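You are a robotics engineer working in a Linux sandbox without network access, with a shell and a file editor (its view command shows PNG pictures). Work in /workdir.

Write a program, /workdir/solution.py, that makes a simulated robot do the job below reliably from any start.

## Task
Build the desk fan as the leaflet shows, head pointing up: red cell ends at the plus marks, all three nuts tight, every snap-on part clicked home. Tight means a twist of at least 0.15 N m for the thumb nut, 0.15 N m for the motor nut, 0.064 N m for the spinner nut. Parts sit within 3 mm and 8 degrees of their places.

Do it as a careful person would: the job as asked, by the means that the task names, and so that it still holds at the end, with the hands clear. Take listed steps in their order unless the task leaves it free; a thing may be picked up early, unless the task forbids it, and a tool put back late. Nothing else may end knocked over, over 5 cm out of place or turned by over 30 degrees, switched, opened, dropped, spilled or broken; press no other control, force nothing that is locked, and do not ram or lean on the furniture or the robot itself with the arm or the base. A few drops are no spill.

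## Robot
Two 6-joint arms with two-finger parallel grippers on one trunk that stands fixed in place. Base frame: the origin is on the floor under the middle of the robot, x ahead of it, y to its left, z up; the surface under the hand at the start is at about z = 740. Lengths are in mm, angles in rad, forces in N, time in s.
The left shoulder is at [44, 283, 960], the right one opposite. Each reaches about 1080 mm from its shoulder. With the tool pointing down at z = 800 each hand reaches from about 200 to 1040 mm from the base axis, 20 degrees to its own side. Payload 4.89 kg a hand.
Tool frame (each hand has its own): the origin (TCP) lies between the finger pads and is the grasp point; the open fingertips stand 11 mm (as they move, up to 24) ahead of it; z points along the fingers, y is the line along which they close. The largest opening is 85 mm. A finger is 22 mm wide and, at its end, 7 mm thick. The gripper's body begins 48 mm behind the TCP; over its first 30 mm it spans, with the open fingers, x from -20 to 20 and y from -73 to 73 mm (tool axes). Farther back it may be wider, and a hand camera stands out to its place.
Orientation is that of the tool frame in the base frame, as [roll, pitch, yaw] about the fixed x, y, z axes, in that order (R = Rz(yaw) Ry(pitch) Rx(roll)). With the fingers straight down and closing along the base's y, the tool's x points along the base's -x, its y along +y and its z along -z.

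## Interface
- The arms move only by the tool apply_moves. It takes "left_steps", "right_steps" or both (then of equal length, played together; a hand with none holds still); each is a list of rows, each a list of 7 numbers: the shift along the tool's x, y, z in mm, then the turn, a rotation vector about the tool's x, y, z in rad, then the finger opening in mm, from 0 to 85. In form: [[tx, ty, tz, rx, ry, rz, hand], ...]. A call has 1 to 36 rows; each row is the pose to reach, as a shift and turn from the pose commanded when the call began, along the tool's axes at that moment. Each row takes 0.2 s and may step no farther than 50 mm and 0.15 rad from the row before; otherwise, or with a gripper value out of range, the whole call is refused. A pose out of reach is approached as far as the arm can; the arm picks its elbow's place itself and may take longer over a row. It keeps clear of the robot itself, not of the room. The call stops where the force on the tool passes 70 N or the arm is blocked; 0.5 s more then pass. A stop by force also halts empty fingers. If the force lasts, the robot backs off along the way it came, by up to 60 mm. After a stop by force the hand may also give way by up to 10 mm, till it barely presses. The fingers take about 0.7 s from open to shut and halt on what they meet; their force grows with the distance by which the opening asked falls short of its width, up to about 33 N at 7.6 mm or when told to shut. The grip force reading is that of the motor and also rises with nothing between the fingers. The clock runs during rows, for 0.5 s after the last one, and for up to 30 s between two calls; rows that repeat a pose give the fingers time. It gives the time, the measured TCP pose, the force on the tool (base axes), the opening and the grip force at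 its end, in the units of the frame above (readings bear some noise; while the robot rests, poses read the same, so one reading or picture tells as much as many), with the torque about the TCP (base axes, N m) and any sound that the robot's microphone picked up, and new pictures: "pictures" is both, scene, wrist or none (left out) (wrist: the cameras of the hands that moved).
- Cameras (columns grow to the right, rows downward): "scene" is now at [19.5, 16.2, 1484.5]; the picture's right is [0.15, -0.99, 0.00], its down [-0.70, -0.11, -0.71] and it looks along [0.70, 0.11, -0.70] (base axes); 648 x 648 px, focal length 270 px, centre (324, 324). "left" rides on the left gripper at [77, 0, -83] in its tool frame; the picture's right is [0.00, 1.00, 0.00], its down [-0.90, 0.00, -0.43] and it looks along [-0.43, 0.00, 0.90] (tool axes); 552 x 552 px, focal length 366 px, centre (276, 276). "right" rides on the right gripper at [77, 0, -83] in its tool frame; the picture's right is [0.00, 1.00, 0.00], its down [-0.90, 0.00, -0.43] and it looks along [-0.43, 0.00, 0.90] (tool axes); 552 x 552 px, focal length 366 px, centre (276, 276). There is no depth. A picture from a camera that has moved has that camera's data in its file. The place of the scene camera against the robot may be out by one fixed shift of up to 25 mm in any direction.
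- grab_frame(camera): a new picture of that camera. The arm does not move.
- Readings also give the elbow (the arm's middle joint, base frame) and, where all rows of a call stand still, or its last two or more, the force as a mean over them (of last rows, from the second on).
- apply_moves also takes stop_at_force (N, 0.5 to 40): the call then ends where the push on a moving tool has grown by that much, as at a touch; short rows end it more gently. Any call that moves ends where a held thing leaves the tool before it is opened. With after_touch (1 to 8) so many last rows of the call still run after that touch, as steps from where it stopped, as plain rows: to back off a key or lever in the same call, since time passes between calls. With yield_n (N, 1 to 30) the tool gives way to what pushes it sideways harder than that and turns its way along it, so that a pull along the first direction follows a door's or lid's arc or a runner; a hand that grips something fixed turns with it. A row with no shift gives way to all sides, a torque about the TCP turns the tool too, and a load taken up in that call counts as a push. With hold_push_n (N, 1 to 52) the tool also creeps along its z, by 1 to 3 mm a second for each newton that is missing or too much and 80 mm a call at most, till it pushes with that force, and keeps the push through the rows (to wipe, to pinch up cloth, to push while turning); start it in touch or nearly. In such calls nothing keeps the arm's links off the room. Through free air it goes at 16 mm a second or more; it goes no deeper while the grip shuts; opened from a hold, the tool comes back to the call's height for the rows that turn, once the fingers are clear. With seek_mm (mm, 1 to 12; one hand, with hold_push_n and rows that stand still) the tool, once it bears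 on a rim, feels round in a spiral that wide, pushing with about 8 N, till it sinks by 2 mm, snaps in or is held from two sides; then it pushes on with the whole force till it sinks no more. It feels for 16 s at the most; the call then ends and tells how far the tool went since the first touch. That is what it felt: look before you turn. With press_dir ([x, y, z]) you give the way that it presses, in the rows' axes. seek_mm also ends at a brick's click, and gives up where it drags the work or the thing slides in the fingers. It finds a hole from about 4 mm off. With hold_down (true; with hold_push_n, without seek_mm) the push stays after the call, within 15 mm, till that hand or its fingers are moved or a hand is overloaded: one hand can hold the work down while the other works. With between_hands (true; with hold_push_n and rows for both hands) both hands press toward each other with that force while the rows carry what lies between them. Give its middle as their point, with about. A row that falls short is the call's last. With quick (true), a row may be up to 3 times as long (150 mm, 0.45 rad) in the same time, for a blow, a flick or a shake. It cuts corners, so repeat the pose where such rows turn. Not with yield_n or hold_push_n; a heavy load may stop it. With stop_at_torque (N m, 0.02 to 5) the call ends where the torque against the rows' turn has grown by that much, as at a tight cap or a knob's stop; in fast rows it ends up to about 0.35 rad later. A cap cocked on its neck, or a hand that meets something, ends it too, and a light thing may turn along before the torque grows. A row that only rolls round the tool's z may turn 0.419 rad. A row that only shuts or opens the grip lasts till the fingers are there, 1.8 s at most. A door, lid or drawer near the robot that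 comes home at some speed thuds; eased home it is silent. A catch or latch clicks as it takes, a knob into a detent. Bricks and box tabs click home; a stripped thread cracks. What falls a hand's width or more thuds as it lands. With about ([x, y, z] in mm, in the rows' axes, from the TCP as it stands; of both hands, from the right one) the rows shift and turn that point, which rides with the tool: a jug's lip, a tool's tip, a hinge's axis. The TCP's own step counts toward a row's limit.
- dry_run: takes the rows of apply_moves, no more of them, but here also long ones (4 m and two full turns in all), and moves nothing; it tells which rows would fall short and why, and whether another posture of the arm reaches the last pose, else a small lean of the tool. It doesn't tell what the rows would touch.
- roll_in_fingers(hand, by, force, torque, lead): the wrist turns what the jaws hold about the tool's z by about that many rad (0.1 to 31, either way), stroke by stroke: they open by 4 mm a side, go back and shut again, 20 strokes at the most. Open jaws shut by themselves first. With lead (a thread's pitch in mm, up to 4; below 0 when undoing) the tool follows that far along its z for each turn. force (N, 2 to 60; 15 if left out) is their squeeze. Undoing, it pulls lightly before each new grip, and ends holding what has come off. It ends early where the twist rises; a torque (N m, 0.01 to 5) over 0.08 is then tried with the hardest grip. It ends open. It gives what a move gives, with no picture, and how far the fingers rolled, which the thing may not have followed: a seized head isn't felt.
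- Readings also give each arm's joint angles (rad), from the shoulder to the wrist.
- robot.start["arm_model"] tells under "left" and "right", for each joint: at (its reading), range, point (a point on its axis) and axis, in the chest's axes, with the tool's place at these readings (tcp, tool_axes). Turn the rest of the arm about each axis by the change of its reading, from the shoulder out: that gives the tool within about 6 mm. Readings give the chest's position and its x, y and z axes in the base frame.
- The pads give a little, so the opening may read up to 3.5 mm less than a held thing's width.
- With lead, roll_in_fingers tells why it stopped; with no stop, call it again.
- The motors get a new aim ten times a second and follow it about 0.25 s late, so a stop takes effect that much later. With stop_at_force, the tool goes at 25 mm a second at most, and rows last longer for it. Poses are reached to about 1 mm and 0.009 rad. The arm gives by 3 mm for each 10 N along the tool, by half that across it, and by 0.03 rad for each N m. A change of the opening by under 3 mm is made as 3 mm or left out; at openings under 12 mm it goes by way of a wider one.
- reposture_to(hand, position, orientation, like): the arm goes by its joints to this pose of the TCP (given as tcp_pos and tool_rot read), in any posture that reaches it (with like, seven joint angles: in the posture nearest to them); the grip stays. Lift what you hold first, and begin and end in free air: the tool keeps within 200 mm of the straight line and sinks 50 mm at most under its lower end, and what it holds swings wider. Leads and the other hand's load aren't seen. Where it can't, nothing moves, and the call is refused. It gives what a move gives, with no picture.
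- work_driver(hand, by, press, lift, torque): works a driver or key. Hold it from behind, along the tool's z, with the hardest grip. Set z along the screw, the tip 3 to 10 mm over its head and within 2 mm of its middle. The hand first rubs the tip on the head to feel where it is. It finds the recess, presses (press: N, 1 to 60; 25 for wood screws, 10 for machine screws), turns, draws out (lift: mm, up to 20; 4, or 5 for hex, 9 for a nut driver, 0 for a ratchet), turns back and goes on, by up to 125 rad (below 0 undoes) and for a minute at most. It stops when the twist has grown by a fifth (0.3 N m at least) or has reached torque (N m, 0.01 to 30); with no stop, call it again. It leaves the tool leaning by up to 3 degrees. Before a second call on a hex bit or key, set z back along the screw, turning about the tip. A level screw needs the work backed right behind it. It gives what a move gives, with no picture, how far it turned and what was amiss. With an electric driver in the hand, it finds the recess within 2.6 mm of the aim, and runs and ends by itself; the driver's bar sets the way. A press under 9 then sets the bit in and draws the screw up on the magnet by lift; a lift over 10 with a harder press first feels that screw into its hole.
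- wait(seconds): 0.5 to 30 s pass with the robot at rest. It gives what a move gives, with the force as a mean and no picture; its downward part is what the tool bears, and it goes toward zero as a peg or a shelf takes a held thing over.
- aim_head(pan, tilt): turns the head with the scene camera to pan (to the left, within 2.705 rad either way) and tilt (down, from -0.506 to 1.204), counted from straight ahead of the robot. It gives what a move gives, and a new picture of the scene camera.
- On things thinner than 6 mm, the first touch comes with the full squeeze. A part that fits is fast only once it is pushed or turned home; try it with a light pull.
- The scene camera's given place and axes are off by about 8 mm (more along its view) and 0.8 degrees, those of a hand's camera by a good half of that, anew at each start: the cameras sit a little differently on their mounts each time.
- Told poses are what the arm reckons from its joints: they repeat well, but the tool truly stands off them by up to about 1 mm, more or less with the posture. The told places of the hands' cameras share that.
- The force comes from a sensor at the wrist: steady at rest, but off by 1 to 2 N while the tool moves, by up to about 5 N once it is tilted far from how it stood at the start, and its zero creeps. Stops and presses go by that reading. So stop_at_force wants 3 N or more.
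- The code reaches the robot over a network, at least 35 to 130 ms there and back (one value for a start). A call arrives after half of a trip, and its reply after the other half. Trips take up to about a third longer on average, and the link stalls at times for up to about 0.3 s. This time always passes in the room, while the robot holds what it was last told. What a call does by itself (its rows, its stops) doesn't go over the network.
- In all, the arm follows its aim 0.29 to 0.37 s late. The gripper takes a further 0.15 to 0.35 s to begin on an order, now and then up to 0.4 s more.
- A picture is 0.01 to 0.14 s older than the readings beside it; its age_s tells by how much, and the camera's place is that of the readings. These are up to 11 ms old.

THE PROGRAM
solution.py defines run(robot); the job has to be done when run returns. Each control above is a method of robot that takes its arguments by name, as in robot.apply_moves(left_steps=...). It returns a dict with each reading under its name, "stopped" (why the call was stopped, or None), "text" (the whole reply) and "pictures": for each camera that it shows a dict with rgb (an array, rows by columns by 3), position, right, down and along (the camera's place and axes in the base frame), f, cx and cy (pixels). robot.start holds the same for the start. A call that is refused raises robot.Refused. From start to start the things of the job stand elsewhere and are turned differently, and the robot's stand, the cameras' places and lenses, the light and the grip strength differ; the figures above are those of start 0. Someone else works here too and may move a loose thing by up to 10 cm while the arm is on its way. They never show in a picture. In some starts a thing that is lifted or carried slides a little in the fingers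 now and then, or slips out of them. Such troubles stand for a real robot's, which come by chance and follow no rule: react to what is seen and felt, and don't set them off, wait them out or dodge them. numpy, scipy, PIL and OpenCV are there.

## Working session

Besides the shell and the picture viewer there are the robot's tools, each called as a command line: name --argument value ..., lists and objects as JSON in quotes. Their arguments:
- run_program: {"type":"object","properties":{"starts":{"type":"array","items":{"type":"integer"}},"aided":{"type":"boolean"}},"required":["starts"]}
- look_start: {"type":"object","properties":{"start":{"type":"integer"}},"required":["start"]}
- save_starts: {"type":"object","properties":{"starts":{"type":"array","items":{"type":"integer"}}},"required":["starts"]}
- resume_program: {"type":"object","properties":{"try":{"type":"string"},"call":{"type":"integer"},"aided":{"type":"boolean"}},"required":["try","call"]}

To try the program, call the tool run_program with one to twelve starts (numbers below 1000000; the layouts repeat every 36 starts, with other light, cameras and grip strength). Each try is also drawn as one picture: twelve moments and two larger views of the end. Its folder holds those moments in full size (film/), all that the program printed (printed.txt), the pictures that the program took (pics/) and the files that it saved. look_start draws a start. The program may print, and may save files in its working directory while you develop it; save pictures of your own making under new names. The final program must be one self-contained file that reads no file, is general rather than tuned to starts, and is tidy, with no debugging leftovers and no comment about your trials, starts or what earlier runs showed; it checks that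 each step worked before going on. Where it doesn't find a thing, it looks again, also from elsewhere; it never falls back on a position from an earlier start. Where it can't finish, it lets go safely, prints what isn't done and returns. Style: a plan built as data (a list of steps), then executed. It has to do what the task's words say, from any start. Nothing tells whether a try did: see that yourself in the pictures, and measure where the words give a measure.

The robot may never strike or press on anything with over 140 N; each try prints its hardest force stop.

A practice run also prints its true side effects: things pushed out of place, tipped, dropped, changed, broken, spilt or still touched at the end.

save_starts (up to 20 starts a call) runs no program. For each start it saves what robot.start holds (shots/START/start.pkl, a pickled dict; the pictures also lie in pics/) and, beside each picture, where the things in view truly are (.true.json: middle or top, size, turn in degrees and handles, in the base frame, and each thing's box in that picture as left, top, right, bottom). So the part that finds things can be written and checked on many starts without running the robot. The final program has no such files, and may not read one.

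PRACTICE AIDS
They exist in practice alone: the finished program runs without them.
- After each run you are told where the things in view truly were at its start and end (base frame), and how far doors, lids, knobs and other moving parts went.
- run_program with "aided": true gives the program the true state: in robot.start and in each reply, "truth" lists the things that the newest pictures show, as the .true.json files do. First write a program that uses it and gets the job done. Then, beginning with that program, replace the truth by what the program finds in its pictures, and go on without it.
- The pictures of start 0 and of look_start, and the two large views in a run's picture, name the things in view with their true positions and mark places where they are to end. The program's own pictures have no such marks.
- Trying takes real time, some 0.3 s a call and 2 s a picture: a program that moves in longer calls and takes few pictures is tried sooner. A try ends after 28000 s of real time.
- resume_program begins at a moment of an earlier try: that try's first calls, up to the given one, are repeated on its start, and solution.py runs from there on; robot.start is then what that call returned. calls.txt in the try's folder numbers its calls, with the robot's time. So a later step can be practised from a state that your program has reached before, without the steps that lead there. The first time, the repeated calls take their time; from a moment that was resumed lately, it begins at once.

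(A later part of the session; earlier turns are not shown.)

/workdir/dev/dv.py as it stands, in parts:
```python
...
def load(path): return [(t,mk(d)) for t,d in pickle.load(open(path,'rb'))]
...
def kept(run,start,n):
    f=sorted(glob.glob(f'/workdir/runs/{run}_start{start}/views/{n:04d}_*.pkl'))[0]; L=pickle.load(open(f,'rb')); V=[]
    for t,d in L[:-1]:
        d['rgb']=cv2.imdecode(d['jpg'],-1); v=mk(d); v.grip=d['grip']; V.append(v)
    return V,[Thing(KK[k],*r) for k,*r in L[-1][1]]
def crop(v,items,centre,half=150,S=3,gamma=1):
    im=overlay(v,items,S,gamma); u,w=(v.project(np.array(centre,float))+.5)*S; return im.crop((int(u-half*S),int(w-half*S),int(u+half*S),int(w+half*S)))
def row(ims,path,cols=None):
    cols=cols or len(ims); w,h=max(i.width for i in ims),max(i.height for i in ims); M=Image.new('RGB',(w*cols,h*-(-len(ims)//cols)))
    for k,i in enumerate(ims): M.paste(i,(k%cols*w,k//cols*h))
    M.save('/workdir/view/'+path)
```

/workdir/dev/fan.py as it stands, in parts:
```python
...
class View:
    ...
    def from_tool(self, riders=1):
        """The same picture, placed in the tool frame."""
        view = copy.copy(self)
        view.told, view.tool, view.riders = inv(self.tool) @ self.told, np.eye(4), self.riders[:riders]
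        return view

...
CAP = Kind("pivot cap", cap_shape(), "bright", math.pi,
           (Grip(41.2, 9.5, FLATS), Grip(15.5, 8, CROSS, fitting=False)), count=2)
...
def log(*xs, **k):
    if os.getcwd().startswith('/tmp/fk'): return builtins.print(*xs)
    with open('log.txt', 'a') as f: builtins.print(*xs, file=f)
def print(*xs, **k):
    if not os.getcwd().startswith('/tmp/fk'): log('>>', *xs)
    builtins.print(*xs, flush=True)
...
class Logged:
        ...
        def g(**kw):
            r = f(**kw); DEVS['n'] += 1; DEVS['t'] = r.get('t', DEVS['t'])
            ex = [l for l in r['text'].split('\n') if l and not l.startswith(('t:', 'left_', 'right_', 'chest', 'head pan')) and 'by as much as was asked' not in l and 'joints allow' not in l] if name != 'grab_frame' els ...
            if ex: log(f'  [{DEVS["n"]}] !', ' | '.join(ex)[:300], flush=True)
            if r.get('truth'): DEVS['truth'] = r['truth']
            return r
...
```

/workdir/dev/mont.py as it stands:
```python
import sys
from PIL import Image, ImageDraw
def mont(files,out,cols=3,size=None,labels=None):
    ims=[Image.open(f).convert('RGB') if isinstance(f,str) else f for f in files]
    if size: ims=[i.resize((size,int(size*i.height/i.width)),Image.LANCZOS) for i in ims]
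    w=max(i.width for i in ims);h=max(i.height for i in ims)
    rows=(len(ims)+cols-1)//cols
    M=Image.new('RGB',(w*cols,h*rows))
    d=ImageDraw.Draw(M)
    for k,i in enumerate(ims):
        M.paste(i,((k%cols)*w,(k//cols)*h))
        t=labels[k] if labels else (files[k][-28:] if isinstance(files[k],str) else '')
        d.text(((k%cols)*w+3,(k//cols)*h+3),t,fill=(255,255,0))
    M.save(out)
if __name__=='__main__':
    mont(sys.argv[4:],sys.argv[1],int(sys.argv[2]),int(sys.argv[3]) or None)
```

```bash
cd /workdir && cat > dev/lg.sh <<'E'
#!/bin/bash
# lg.sh RUN START from-pattern [lines] [width]
grep -v "! [a-z]* joints allow[^|]*$" /workdir/runs/$1_start$2/log.txt | sed 's/[a-z]* joints allow[^]]*\]//; s/  */ /g; s/\[ /[/g; s/ T\[[^]]*\]//; s/-0\. /0 /g; s/\([[ ]\)0\. /\10 /g; s/ spun .*\(\[[0-9. ]*\]\)$/ \1/' | grep -v " stock \| steady " | awk -v p="$3" 'f||$0~p{f=1;print}' | head -${4:-40} | cut -c1-${5:-150}
E
dev/lg.sh 013 0 "== first cell" 18; echo; dev/lg.sh 013 2 "== speed board" 16; echo; dev/lg.sh 013 1 "== first cell" 22 | grep -A3 -B3 slid; echo;  dev/lg.sh 013 1 "== motor @" 32; echo;  dev/lg.sh 013 8 "== first pivot" 12
```

```text
== first cell @112 t=228 cpu=40 mem=282 02:08
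 [112] take left cell(652.4,612.8,738.8 y-40.4 t3.9) cost 14.5 taking 1.0 lean 0 w 18.2
 [121] gripped 18.00 off [-0.09 0 0.29] open 0.99 F[0.5 -0.1 0.1]
 [123] load cell [-0.94 -0.08 -0.82] r[0 -0.1 0.3] s0.54/55 | wide [1.59 -0.17 -4.25] r[0 4.3 0.3] s0.84/55 w 18.00
>> The cell has slid in the fingers.
 [126] load cell [-0.17 -0.09 -0.37] r[0 -0.3 -0.1] s0.84/54 | wide [-3.88 -0.01 2.75] r[0 -2. 0.] s0.86/56 w 18.00
 [126] seat base(743.1,122.1,739.7 y-90.8 t0.0) [0.1 -0.03 0.15] r[0 0 0.] s0.87/225
 [128] touch [-0.76 0.53 8.34] F[-0.6 -0.6 1.6]
 [129] pushed [-0.76 0.63 7.44] F[-1.2 -0.6 6.1]
>> The cell does not go in yet.
 [133] load cell [0.4 0.21 -0.47] r[0 0 -0.2] s0.86/60 | wide [-2.92 0.22 2.28] r[0 -1.4 -0.1] s0.86/56 w 18.00
 [133] seat base(743.2,122.1,739.9 y-90.8 t0.0) [-0.02 0.33 0.01] r[0 0 -0.1] s0.80/223
 [135] touch [0.41 -0.03 7.92] F[-0.1 -0.7 1.5]
 [136] pushed [0.41 -0.43 5.62] F[-1.6 -1.7 3.4]
>> The cell does not go in yet.
 [140] load cell [0.15 0.23 -0.5 ] r[0 -0.1 -0.4] s0.89/57 | wide [-3.52 0.25 2.58] r[0 -1.7 -0.2] s0.81/56 w 18.00
 [140] seat base(743.2,122.4,739.9 y-90.9 t0.0) [0.01 0.34 -0.02] r[0 0 -0.3] s0.85/224
 [142] touch [-0.31 -0.28 6.54] F[0.6 -0.9 -0.1]

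== speed board @161 t=330 cpu=45 mem=283 02:09
 [168] fan base(708.1,-29.4,739.8 y-91.5 t0.0) [-0.38 0.51 0.03] r[0 0 -0.] s0.60/2014 [1.22 1.22]
 [168] take right speed board(882.0,-34.0,739.2 y-42.3 t0.0) cost 3.2 taking 1.8 lean 10 w 6
 [177] gripped 6.10 off [0.16 0 0.06] open 0.96 F[-0.7 0.4 0.6]
 [179] load speed board [0.25 -0.05 0.31] r[0 -0.1 -0.2] s0.71/38 | wide [0.77 -0.09 0.56] r[0 3.7 -0.1] s0.87/40 w 6.10
 [182] load speed board [0.06 0.42 -0.48] r[0 0.6 0 ] s0.57/40 | wide [2.16 -0.15 -3.71] r[0.1 -0.5 0.2] s0.82/39 w 6.10
>> The speed board has slid in the fingers.
 [182] seat base(707.7,-28.8,739.9 y-91.5 t0.0) [0.22 -0.14 0.02] r[0 0. 0.] s0.56/283
 [184] touch [0.17 0.43 6.07] F[0 0.5 0.8]
 [185] pushed [0.17 0.53 5.87] F[-1.3 -0.1 6.2]
>> The speed board does not go in yet.
 [189] load speed board [0.05 0.07 -0.3 ] r[0 -0.3 0.1] s0.69/39 | wide [-0.43 0 -0.61] r[0.1 -2.1 -1.4] s0.80/40 w 6.10
 [189] seat base(707.9,-28.9,740.0 y-91.5 t0.0) [0.2 -0.02 -0.04] r[0 0. -0.] s0.57/290
 [191] touch [0.37 -0.06 6.22] F[-0.3 0.4 1. ]
 [192] pushed [0.47 0.04 6.12] F[-0.9 -0.3 4.5]
>> The speed board does not go in yet.

 [118] gripped 18.40 off [-0.27 0 -0.15] open 1.71 F[-0.1 -0.4 0.9]
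 [120] load cell [-0.66 0.09 -0.21] r[0 -0.7 1. ] s0.75/51 | wide [-0.16 -0.09 -0.83] r[0 0.5 0.5] s0.86/51 w 18.40
 [123] load cell [-0.45 0.17 -0.01] r[0 0 -0.3] s0.48/50 | wide [-1.98 -0.31 4.03] r[0 2.5 -0.9] s0.91/56 w 18.10
>> The cell has slid in the fingers.
 [123] seat base(639.5,185.2,739.8 y-85.2 t0.0) [0.08 -0.31 -0.05] r[0 0. -0.] s0.89/234
 [125] touch [0.88 0.52 1.94] F[0.3 -0.4 -0.3]
 [133] fan base(639.6,184.8,739.8 y-85.2 t0.0) [-1.63 1.1 0.05] r[0 0 0.1] s0.78/1990 [1.5 1.5]

== motor @553 t=1153 cpu=74 mem=280 02:28
 [553] take right motor(647.2,-167.8,739.5 y68.8 t0.0) cost 5.0 taking 1.0 lean 0 w 24
 [562] gripped 23.90 off [0.49 0 0.25] open 0.96 F[1. -0.2 1.1]
 [564] load motor [0.46 0.23 -0.17] r[-0.1 0.5 0.1] s0.82/73 | wide [0.49 0.22 -0.03] r[-0.1 0.8 0.2] s0.89/71 w 23.90
 [565] ! heard: thud | stopped in row 10 (right hand): the held thing left the tool; the commanded pose is now the measured one
>> motor: the motor slipped out of the fingers.
== motor @567 t=1184 cpu=75 mem=280 02:29
 [573] fan base(638.2,189.3,740.5 y-84.2 t0.0) [-0.04 0.06 0 ] r[0 0. 0.] s0.81/1282 [1.64 1.62]
 [573] take right motor(643.5,13.8,740.0 y0.0 t0.0) cost 5.0 taking 1.0 lean 0 w 24
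 [577] missing []
>> motor: the motor is no longer where it was.
== motor @578 t=1206 cpu=78 mem=280 02:29
 [584] fan base(638.2,189.4,740.5 y-84.2 t0.0) [0.05 -0.17 0.08] r[0 0. -0.] s0.83/1280 [1.62 1.64]
 [584] take right motor(645.4,-80.2,740.1 y74.9 t0.2) cost 5.0 taking 1.0 lean 0 w 24
 [593] gripped 23.90 off [0.22 0 0.69] open 0.96 F[0.2 -0.4 0.6]
 [595] load motor [-0.03 0.06 0.07] r[0.1 0.2 0 ] s0.76/70 | wide [-0.06 0.05 0.2 ] r[0.1 0.3 0 ] s0.79/70 w 23.90
>> motor: the motor slipped out of the fingers.
== motor @598 t=1244 cpu=80 mem=280 02:30
>> motor: no hand can take the motor.
== motor @599 t=1254 cpu=88 mem=280 02:30
>> motor: no hand can take the motor.
>> Not done: motor, motor nut, rotor, spinner nut, domed guard, first push pin, second push pin, push pins pushed home, hub plug.

== first pivot cap @412 t=849 cpu=60 mem=278 02:21
 [419] fan base(736.8,124.0,741.6 y-84.3 t0.0) [-1.3 -0.29 -1.01] r[0 0 -0.] s0.66/1123 [1.37 1.72]
 [419] take right pivot cap(816.2,-131.3,741.7 y165.4 t0.1) cost 3.8 taking 0.9 lean 0 w 41.2
 [428] gripped 41.20 off [0.09 0 -0.05] open 0.95 F[-0.9 -0.1 0.6]
 [430] load pivot cap [-0.18 0 0.6 ] r[0 0.9 -0.1] s0.60/43 | wide [-3.55 0.15 3.4 ] r[0 -5.1 -0.1] s0.93/46 w 41.20
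>> The pivot cap has slid in the fingers.
 [431] ! heard: thud | stopped in row 5 (right hand): the held thing left the tool; the commanded pose is now the measured one
>> first pivot cap: the pivot cap slipped out of the fingers.
== first pivot cap @433 t=894 cpu=61 mem=278 02:22
 [439] fan base(735.5,123.7,740.0 y-84.4 t0.0) [-0.01 0.13 -0.11] r[0 0 0.1] s0.88/1116 [1.8 1.77]
 [439] take right pivot cap(814.8,-131.2,740.0 y0.0 t0.0) cost 3.9 taking 0.9 lean 0 w 41.2
 [448] gripped 41.20 off [-0.16 0 -0.31] open 0.95 F[-0.5 0.2 0.6]
```

```bash
cd /workdir && ls runs/013_start1/pics | head -8; ls runs/013_start1/pics | wc -l; cat runs/013_start1/pics/122_left.json 2>/dev/null | head -30; cd dev; python - <<'E'
import pickle,glob
st=pickle.load(open(sorted(glob.glob('../runs/013_start5/states/*.pkl'))[-1],'rb'))
for t in st['truth'][:16]: print(t)
E
du -sh /workdir/runs; df -h /workdir | tail -1
```

```text
000_left.json
000_left.png
000_right.json
000_right.png
000_scene.json
000_scene.png
001_left.json
001_left.png
294
{'name': 'round fan base', 'centre': [751.0, 135.0, 772.0], 'size': [140.0, 140.0, 65.0], 'yaw': -83.0, 'tilt': 0, 'foot_top_z': [740.0, 805.0]}
{'name': 'steel ballast', 'centre': [793.0, 140.0, 756.0], 'size': [32.0, 32.0, 20.0], 'yaw': -3.0, 'tilt': 0, 'foot_top_z': [746.0, 766.0]}
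{'name': 'long cell', 'centre': [756.0, 98.0, 755.0], 'size': [65.0, 18.0, 18.0], 'yaw': 7.0, 'tilt': 0, 'foot_top_z': [746.0, 764.0]}
{'name': 'long cell', 'centre': [747.0, 173.0, 755.0], 'size': [65.0, 18.0, 18.0], 'yaw': 7.0, 'tilt': 18, 'foot_top_z': [744.0, 767.0]}
{'name': 'fan yoke', 'centre': [752.0, 135.0, 823.0], 'size': [188.0, 40.0, 82.0], 'yaw': -85.0, 'tilt': 0, 'foot_top_z': [782.0, 864.0]}
{'name': 'motor guard', 'centre': [752.0, 135.0, 845.0], 'size': [186.0, 182.0, 58.0], 'yaw': -85.0, 'tilt': 0, 'foot_top_z': [816.0, 874.0]}
{'name': 'large motor', 'centre': [752.0, 136.0, 853.0], 'size': [32.0, 24.0, 68.0], 'yaw': 95.0, 'tilt': 0, 'foot_top_z': [819.0, 887.0]}
{'name': 'large rotor', 'centre': [754.0, 134.0, 864.0], 'size': [130.0, 128.0, 22.0], 'yaw': -121.0, 'tilt': 1, 'foot_top_z': [851.0, 876.0]}
{'name': 'domed guard', 'centre': [752.0, 135.0, 889.0], 'size': [149.0, 182.0, 38.0], 'yaw': -85.0, 'tilt': 0, 'foot_top_z': [870.0, 908.0]}
{'name': 'speed board', 'centre': [709.0, 130.0, 768.0], 'size': [40.0, 24.0, 31.0], 'yaw': -83.0, 'tilt': 0, 'foot_top_z': [752.0, 783.0]}
{'name': 'base deck', 'centre': [751.0, 135.0, 776.0], 'size': [138.0, 138.0, 20.0], 'yaw': -84.0, 'tilt': 0, 'foot_top_z': [766.0, 787.0]}
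{'name': 'speed knob', 'centre': [709.0, 130.0, 781.0], 'size': [24.0, 24.0, 14.0], 'yaw': -84.0, 'tilt': 0, 'foot_top_z': [774.0, 788.0]}
{'name': 'thumb nut', 'centre': [751.0, 135.0, 798.0], 'size': [29.0, 29.0, 16.0], 'yaw': -92.0, 'tilt': 0, 'foot_top_z': [790.0, 806.0]}
{'name': 'pivot cap', 'centre': [743.0, 221.0, 864.0], 'size': [16.0, 41.0, 17.0], 'yaw': 96.0, 'tilt': 0, 'foot_top_z': [856.0, 873.0]}
{'name': 'pivot cap', 'centre': [760.0, 50.0, 864.0], 'size': [16.0, 41.0, 17.0], 'yaw': -84.0, 'tilt': 0, 'foot_top_z': [856.0, 873.0]}
{'name': 'motor nut', 'centre': [752.0, 135.0, 843.0], 'size': [48.0, 48.0, 17.0], 'yaw': 175.0, 'tilt': 0, 'foot_top_z': [834.0, 851.0]}
2.5G	/workdir/runs
/dev/vda        252G  3.9G   78G   5% /
```

```bash
cd /workdir && dev/lg.sh 013 1 "== first cell" 24 | tail -13; for s in 0 1 2 4 5 6 7 8; do echo "# $s"; grep " load " runs/013_start$s/log.txt | sed 's/  */ /g; s/\[ /[/g' | grep -v "pivot cap" | python3 -c "
import sys,re
last=None
for l in sys.stdin:
    m=re.match(r' \[(\d+)\] load ([a-z ]+) \[(.*?)\] r\[(.*?)\] s([\d.]+)/\d+ \| wide \[(.*?)\] r\[(.*?)\] s([\d.]+)/\d+ w ([\d.]+)',l)
    n,k,a,ar,s,b,br,s2,w=m.groups(); b=[float(x) for x in b.split()]; perp=b[0]*.73+b[2]*.68
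    if abs(perp)>.9 or abs(float(br.split()[1]))>5: print(n,k,b,'perp %.1f'%perp,'tilt',br.split()[1],s,s2,w)
"; done
```

```text
 [118] gripped 18.40 off [-0.27 0 -0.15] open 1.71 F[-0.1 -0.4 0.9]
 [120] load cell [-0.66 0.09 -0.21] r[0 -0.7 1. ] s0.75/51 | wide [-0.16 -0.09 -0.83] r[0 0.5 0.5] s0.86/51 w 18.40
 [123] load cell [-0.45 0.17 -0.01] r[0 0 -0.3] s0.48/50 | wide [-1.98 -0.31 4.03] r[0 2.5 -0.9] s0.91/56 w 18.10
>> The cell has slid in the fingers.
 [123] seat base(639.5,185.2,739.8 y-85.2 t0.0) [0.08 -0.31 -0.05] r[0 0. -0.] s0.89/234
 [125] touch [0.88 0.52 1.94] F[0.3 -0.4 -0.3]
 [133] fan base(639.6,184.8,739.8 y-85.2 t0.0) [-1.63 1.1 0.05] r[0 0 0.1] s0.78/1990 [1.5 1.5]
 [133] check cell (0.5,0.4,0.5 y-0.4 t0.8) 0.91 232 0.66 was (1.0,0.4,2.0 y-0.0 t0.1)
== speed board @133 t=270 cpu=34 mem=280 02:09
 [133] take left speed board(815.3,310.9,739.7 y60.0 t0.0) cost 2.9 taking 1.5 lean 0 w 6
 [142] gripped 6.10 off [-0.46 0 0.1 ] open 1.54 F[-0.5 -0.2 0.7]
 [144] load speed board [0.43 -0.35 0.39] r[0 -0.2 0.4] s0.88/36 | wide [1.42 -0.35 0.51] r[0 2. 0.7] s0.91/37 w 6.10
 [147] load speed board [0.21 0.2 0.41] r[-0.2 0.3 -0.3] s0.87/36 | wide [1.38 -0.13 -1.97] r[0.3 -0.8 -0.4] s0.90/37 w 6.10
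# 0
123 cell [1.59, -0.17, -4.25] perp -1.7 tilt 4.3 0.54 0.84 18.00
126 cell [-3.88, -0.01, 2.75] perp -1.0 tilt -2. 0.84 0.86 18.00
161 cell [-3.47, 0.12, 2.33] perp -0.9 tilt -1.8 0.82 0.86 18.00
168 cell [-5.35, 0.42, 4.22] perp -1.0 tilt -2.7 0.71 0.86 18.00
212 cell [-3.03, -0.15, 1.91] perp -0.9 tilt -0.9 0.89 0.93 18.40
236 speed board [1.41, -0.36, -0.11] perp 1.0 tilt 3.7 0.80 0.77 5.60
1004 push pin [1.06, 0.06, 2.0] perp 2.1 tilt 9.5 0.85 0.67 12.80
1007 push pin [1.06, -0.25, 1.89] perp 2.1 tilt 9.4 0.67 0.73 12.80
1028 push pin [2.55, 0.26, -0.44] perp 1.6 tilt 9.6 0.95 0.81 12.80
1031 push pin [1.3, 0.06, 1.11] perp 1.7 tilt 7.3 0.70 0.72 12.80
# 1
123 cell [-1.98, -0.31, 4.03] perp 1.3 tilt 2.5 0.48 0.91 18.10
144 speed board [1.42, -0.35, 0.51] perp 1.4 tilt 2. 0.88 0.91 6.10
# 2
123 cell [-0.03, 0.22, 1.71] perp 1.1 tilt -2.1 0.62 0.68 18.50
179 speed board [0.77, -0.09, 0.56] perp 0.9 tilt 3.7 0.71 0.87 6.10
182 speed board [2.16, -0.15, -3.71] perp -0.9 tilt -0.5 0.57 0.82 6.10
217 speed board [-3.02, 0.51, 4.82] perp 1.1 tilt 2.9 0.58 0.74 6.10
244 speed board [0.93, 0.32, 1.94] perp 2.0 tilt 3. 0.69 0.80 6.10
365 thumb nut [-0.04, 0.02, 1.53] perp 1.0 tilt 2. 0.56 0.58 30.00
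# 4
144 speed board [0.26, 0.15, 1.16] perp 1.0 tilt 2.1 0.94 0.86 6.10
1323 push pin [-1.27, 0.53, 4.2] perp 1.9 tilt 7. 0.44 0.64 12.80
1404 push pin [-0.16, 0.37, 3.33] perp 2.1 tilt 9.6 0.69 0.64 12.80
1407 push pin [0.82, -0.16, 2.01] perp 2.0 tilt 9.5 0.60 0.66 12.80
# 5
123 cell [-3.61, -0.27, 2.4] perp -1.0 tilt -1.9 0.70 0.83 17.90
147 speed board [4.77, 0.35, -0.16] perp 3.4 tilt 1. 0.68 0.73 5.60
1001 push pin [-0.71, 0.28, 3.83] perp 2.1 tilt 9.6 0.82 0.66 12.80
1022 push pin [-0.81, 0.01, 3.8] perp 2.0 tilt 9.3 0.45 0.71 12.80
# 6
124 cell [-2.41, -0.04, 1.07] perp -1.0 tilt -1.1 0.70 0.83 17.80
145 speed board [1.94, -0.27, 0.62] perp 1.8 tilt 5.6 0.85 0.83 5.90
1001 domed guard [-1.52, -0.56, -0.3] perp -1.3 tilt -0.2 0.40 0.82 36.80
1029 push pin [0.11, -0.12, 3.79] perp 2.7 tilt 9.8 0.77 0.66 12.90
1032 push pin [-0.04, 0.3, 4.18] perp 2.8 tilt 10.3 0.67 0.72 12.90
1053 push pin [-1.97, 0.04, 3.9] perp 1.2 tilt 7.4 0.67 0.67 12.90
1057 push pin [0.01, 0.26, 2.27] perp 1.6 tilt 8.5 0.76 0.64 12.90
1089 push pin [-1.79, -0.05, 4.84] perp 2.0 tilt 8.4 0.42 0.68 12.90
# 7
121 cell [0.29, 0.23, 1.21] perp 1.0 tilt -1.7 0.65 0.82 18.00
# 8
174 speed board [-0.82, -0.32, -0.83] perp -1.2 tilt -2.2 0.61 0.75 6.00
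```

```bash
cd /workdir && for s in 1 8; do echo "# $s"; dev/lg.sh 013 $s "== ballast" 600 | grep " load \|slipped\|heard: thud" | sed 's/ r\[[^]]*\] s/ s/' | awk '!(/pivot cap/ && ++n>5)' | cut -c1-130; done; dev/lg.sh 013 6 "== domed" 12; sed -n '594,600p' runs/013_start1/calls.txt; grep "\[59[5-8]\]" runs/013_start1/log.txt | cut -c1-200
```

```text
# 1
 [72] load ballast [-0.18 0.25 0.4 ] s0.91/92 | wide [-0.27 0.25 0.53] r[0 0 -0.] s0.92/93 w 31.90
 [75] load ballast [0.39 -0.29 -0.24] s0.79/92 | wide [0.51 -0.29 -0.38] r[-0.1 0.1 0 ] s0.79/92 w 31.90
 [96] load cell [0.16 -0.29 -0.27] s0.65/61 | wide [-0.48 -0.37 1.2 ] r[-0.1 -3.9 0 ] s0.80/61 w 18.10
 [99] load cell [0.5 0.47 -0.29] s0.94/60 | wide [0.19 0.34 0.6 ] r[0 -0.8 -0.5] s0.82/60 w 18.10
 [120] load cell [-0.66 0.09 -0.21] s0.75/51 | wide [-0.16 -0.09 -0.83] r[0 0.5 0.5] s0.86/51 w 18.40
 [123] load cell [-0.45 0.17 -0.01] s0.48/50 | wide [-1.98 -0.31 4.03] r[0 2.5 -0.9] s0.91/56 w 18.10
 [144] load speed board [0.43 -0.35 0.39] s0.88/36 | wide [1.42 -0.35 0.51] r[0 2. 0.7] s0.91/37 w 6.10
 [147] load speed board [0.21 0.2 0.41] s0.87/36 | wide [1.38 -0.13 -1.97] r[0.3 -0.8 -0.4] s0.90/37 w 6.10
 [171] load deck [0.48 0.04 0.08] s0.76/158 | wide [0.56 0.05 0.04] r[-0.1 0.6 0.4] s0.77/158 w 42.40
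 [174] load deck [0.28 -0.02 -0.35] s0.76/155 | wide [0.3 -0.01 -0.4 ] r[0 0.2 0.1] s0.77/156 w 42.40
 [199] load speed knob [-0.02 0.02 0.2 ] s0.95/77 | wide [0.17 0.02 0.06] r[0 0.8 -0.2] s0.94/77 w 23.60
 [203] load speed knob [0.05 -0.04 -0.29] s0.94/77 | wide [0 -0.04 -0.24] r[0 -0.2 0 ] s0.94/77 w 23.60
 [210] load speed knob [-0.09 -0.37 -0.2 ] s0.88/81 | wide [0.12 -0.36 -0.54] r[-0.1 -0.1 0 ] s0.90/81 w 23.60
 [234] load yoke [-0.04 0.04 -0.92] s0.98/58 | wide [0.1 0.05 -1.23] r[0 0.2 0.1] s0.96/57 w 30.00
 [237] load yoke [0.35 -0.22 -0.22] s0.95/58 | wide [0.48 -0.22 -0.48] r[0 -0.1 -0.1] s0.97/56 w 30.00
 [265] load thumb nut [0.05 0.33 -0.25] s0.58/77 | wide [0.6 0.32 -0.74] r[-0.1 1.3 0 ] s0.59/77 w 30.00
 [268] load thumb nut [-0.43 -0.25 -0.4 ] s0.72/75 | wide [-0.24 -0.24 -0.55] r[-0.2 0.6 0 ] s0.72/77 w 30.00
 [405] load motor guard [-0.15 0.52 0.03] s0.72/90 | wide [-0.19 0.5 0.05] r[0 -0.5 0.3] s0.75/90 w 38.80
 [408] load motor guard [-0.15 0.02 0.1 ] s0.73/90 | wide [-0.16 0.02 0.11] r[-0.2 -0.1 0 ] s0.74/90 w 38.80
 [463] load pivot cap [0.06 -0.15 0.15] s0.70/43 | wide [-2.55 -0.09 2.17] r[0 -5.4 0.4] s0.98/45 w 41.20
 [466] load pivot cap [0.29 -0.27 -0.14] s0.88/45 | wide [0.41 -0.16 -0.23] r[0 0.4 0 ] s0.86/44 w 41.20
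 [473] load pivot cap [0.09 -0.17 -0.19] s0.91/44 | wide [0.53 -0.13 -0.62] r[0 0.7 0.1] s0.95/45 w 41.20
 [480] load pivot cap [0.19 0.05 0.01] s0.88/45 | wide [0.69 -0.03 -0.46] r[0 0.8 0 ] s0.88/44 w 41.20
 [487] load pivot cap [0.21 0.07 0 ] s0.34/45 | wide [3.64 0.26 -0.54] r[0.1 8.3 -0.3] s0.99/44 w 41.20
 [564] load motor [0.46 0.23 -0.17] s0.82/73 | wide [0.49 0.22 -0.03] r[-0.1 0.8 0.2] s0.89/71 w 23.90
 [565] ! heard: thud | stopped in row 10 (right hand): the held thing left the tool; the commanded pose is now the measured one
>> motor: the motor slipped out of the fingers.
 [595] load motor [-0.03 0.06 0.07] s0.76/70 | wide [-0.06 0.05 0.2 ] r[0.1 0.3 0 ] s0.79/70 w 23.90
>> motor: the motor slipped out of the fingers.
# 8
 [72] load ballast [0.05 0.19 -0.09] s0.84/94 | wide [0 0.18 -0.07] r[0 -0.6 0 ] s0.84/94 w 32.00
 [75] load ballast [0.41 -0.28 -0.29] s0.66/92 | wide [0.78 -0.26 -0.65] r[-0.1 0.8 0 ] s0.68/92 w 32.00
 [123] load cell [-0.06 0.01 -0.25] s0.67/60 | wide [-0.39 -0.05 0.69] r[0 -1.9 -0.4] s0.67/61 w 18.40
 [126] load cell [0.55 0.02 -0.55] s0.80/61 | wide [0.19 0.1 0.35] r[0 -1.4 0 ] s0.76/61 w 18.40
 [147] load cell [-0.34 0.33 0.03] s0.63/61 | wide [-0.57 0.32 0.52] r[0 -1.6 -0.2] s0.70/61 w 18.00
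 [150] load cell [0.15 -0.22 -0.24] s0.82/60 | wide [0.12 -0.22 -0.2 ] r[0 -0.6 0.2] s0.79/60 w 18.00
 [171] load speed board [0.34 0.34 -0.07] s0.94/37 | wide [0.25 0.34 0.35] r[-0.1 1.5 0 ] s0.94/37 w 6.00
 [174] load speed board [0.21 -0.27 -0.4 ] s0.61/33 | wide [-0.82 -0.32 -0.83] r[-0.1 -2.2 0.7] s0.75/31 w 6.00
 [198] load deck [0.12 -0.15 -0.36] s0.64/163 | wide [-0.75 -0.17 0.27] r[0 -0.9 -0.1] s0.65/159 w 42.40
 [201] load deck [0.35 0.08 0.37] s0.75/168 | wide [0.37 0.09 0.4 ] r[0 -0.1 -0.3] s0.76/168 w 42.40
 [226] load speed knob [-0.22 -0.14 0.65] s0.84/84 | wide [-0.84 -0.16 1.51] r[-0.1 0.7 0.1] s0.91/84 w 24.00
 [229] load speed knob [-0.17 0.03 0.29] s0.83/84 | wide [-0.57 0.03 0.79] r[0 0.3 0.2] s0.86/84 w 24.00
 [253] load yoke [-0.87 0.33 0.26] s0.82/56 | wide [-1.24 0.28 0.86] r[0 -1. 0.2] s0.86/56 w 30.00
 [257] load yoke [-0.23 -0.22 -0.21] s0.96/56 | wide [-0.21 -0.22 -0.24] r[0 0.2 0.2] s0.96/56 w 30.00
 [278] load thumb nut [0.01 0 0.22] s0.50/74 | wide [-2.33 0.01 3.25] r[0 0.3 0 ] s0.61/76 w 29.60
 [281] load thumb nut [-0.32 -0.07 0.02] s0.59/74 | wide [-1.06 -0.09 1.34] r[0 1.3 0 ] s0.59/74 w 29.10
 [399] load motor guard [0.39 -0.21 -0.03] s0.76/113 | wide [0.4 -0.2 -0.03] r[-0.1 0.3 0.1] s0.75/113 w 38.40
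 [402] load motor guard [0.05 0.15 0.4 ] s0.78/114 | wide [0.03 0.14 0.43] r[0 -0.1 0 ] s0.80/114 w 38.40
 [430] load pivot cap [-0.18 0 0.6 ] s0.60/43 | wide [-3.55 0.15 3.4 ] r[0 -5.1 -0.1] s0.93/46 w 41.20
 [431] ! heard: thud | stopped in row 5 (right hand): the held thing left the tool; the commanded pose is now the measured one
>> first pivot cap: the pivot cap slipped out of the fingers.
 [450] load pivot cap [-0.17 -0.03 0.54] s0.63/43 | wide [6.06 0 -4.95] r[0 11.6 0.2] s0.98/42 w 41.20
 [453] load pivot cap [0.39 0 0.17] s0.69/42 | wide [-0.44 0 1.09] r[0 -2.1 -0.3] s0.84/42 w 41.20
 [460] load pivot cap [0.74 0.05 -0.09] s0.83/43 | wide [-0.33 0 0.85] r[0 -2.3 -0.2] s0.83/42 w 41.20
== domed guard @980 t=1909 cpu=81 mem=275 02:51
 [987] fan base(771.9,130.0,741.3 y-98.0 t5.5) [0.99 0.34 0.54] r[0 0 -0.2] s0.63/1172 [1.22 1.35]
 [987] take right domed guard(773.7,-322.2,739.8 y139.1 t0.0) cost 3.6 taking 1.9 lean 10 w 36.8
 [996] gripped 36.80 off [-0.01 0 -0.68] open 1.02 F[0.2 -0.7 0.4]
 [998] load domed guard [0.31 0.47 0.26] r[-0.3 -0.2 0.3] s0.84/206 | wide [0.31 0.47 0.29] r[-0.3 -0.2 0.3] s0.84/206 w 36.80
 [1001] load domed guard [0.03 0.09 -0.29] r[0.1 -0.2 0.6] s0.40/208 | wide [-1.52 -0.56 -0.3 ] r[-0.1 -0.2 0 ] s0.82/206 w 36.80
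 [1001] seat base(772.8,130.4,742.2 y-98.3 t7.8) [0.06 -0.55 0.07] r[0 0. -0.] s0.50/59
 [1003] touch [0.53 -0.83 0.37] F[-0.5 -0.3 1.2]
 [1011] fan base(772.8,130.4,742.2 y-98.3 t7.8) [-1.58 1.03 0.17] r[0 0. -0.2] s0.38/595 [0.8 0.78]
 [1011] check domed guard (1.0,2.1,0.9 y0.1 t7.8) 0.83 791 0.69 was (0.6,0.7,-0.5 y0.0 t7.8)
== first push pin @1011 t=1976 cpu=84 mem=275 02:53
 [1018] fan base(771.2,131.4,742.3 y-98.4 t11.0) [-1.2 -1.17 0.01] r[0 0 -0.1] s0.35/289 [0.7 0.66]
594 1237.2 s apply_moves
595 1237.3 s grab_frame
596 1241.1 s apply_moves
597 1242.6 s apply_moves
598 1244.1 s apply_moves
599 1253.8 s apply_moves
600 1263.2 s apply_moves
  [595] load motor [-0.03  0.06  0.07] r[ 0.1  0.2 -0. ] s0.76/70 | wide [-0.06  0.05  0.2 ] r[ 0.1  0.3 -0. ] s0.79/70 w 23.90
```

```bash
cd /workdir/dev && cat > tmp.py <<'E'
from dv import *
ims=[]
for s,n in ((5,397),(5,400),(8,430),(0,0)):
    if not n: n=int(sorted(glob.glob(f'../runs/013_start{s}/views/*load_pivot*'))[0].split('/')[-1][:4])
    V,T=kept('013',s,n); v=V[0].from_tool(); g=V[0].grip
    ims.append(crop(v,[(CAP.shape,g,'red')] if n!=400 else [],g[:3,3]+[0,0,-8],95,5))
row(ims,'a.png',2)
E
python tmp.py
```

```text
(no output)
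```

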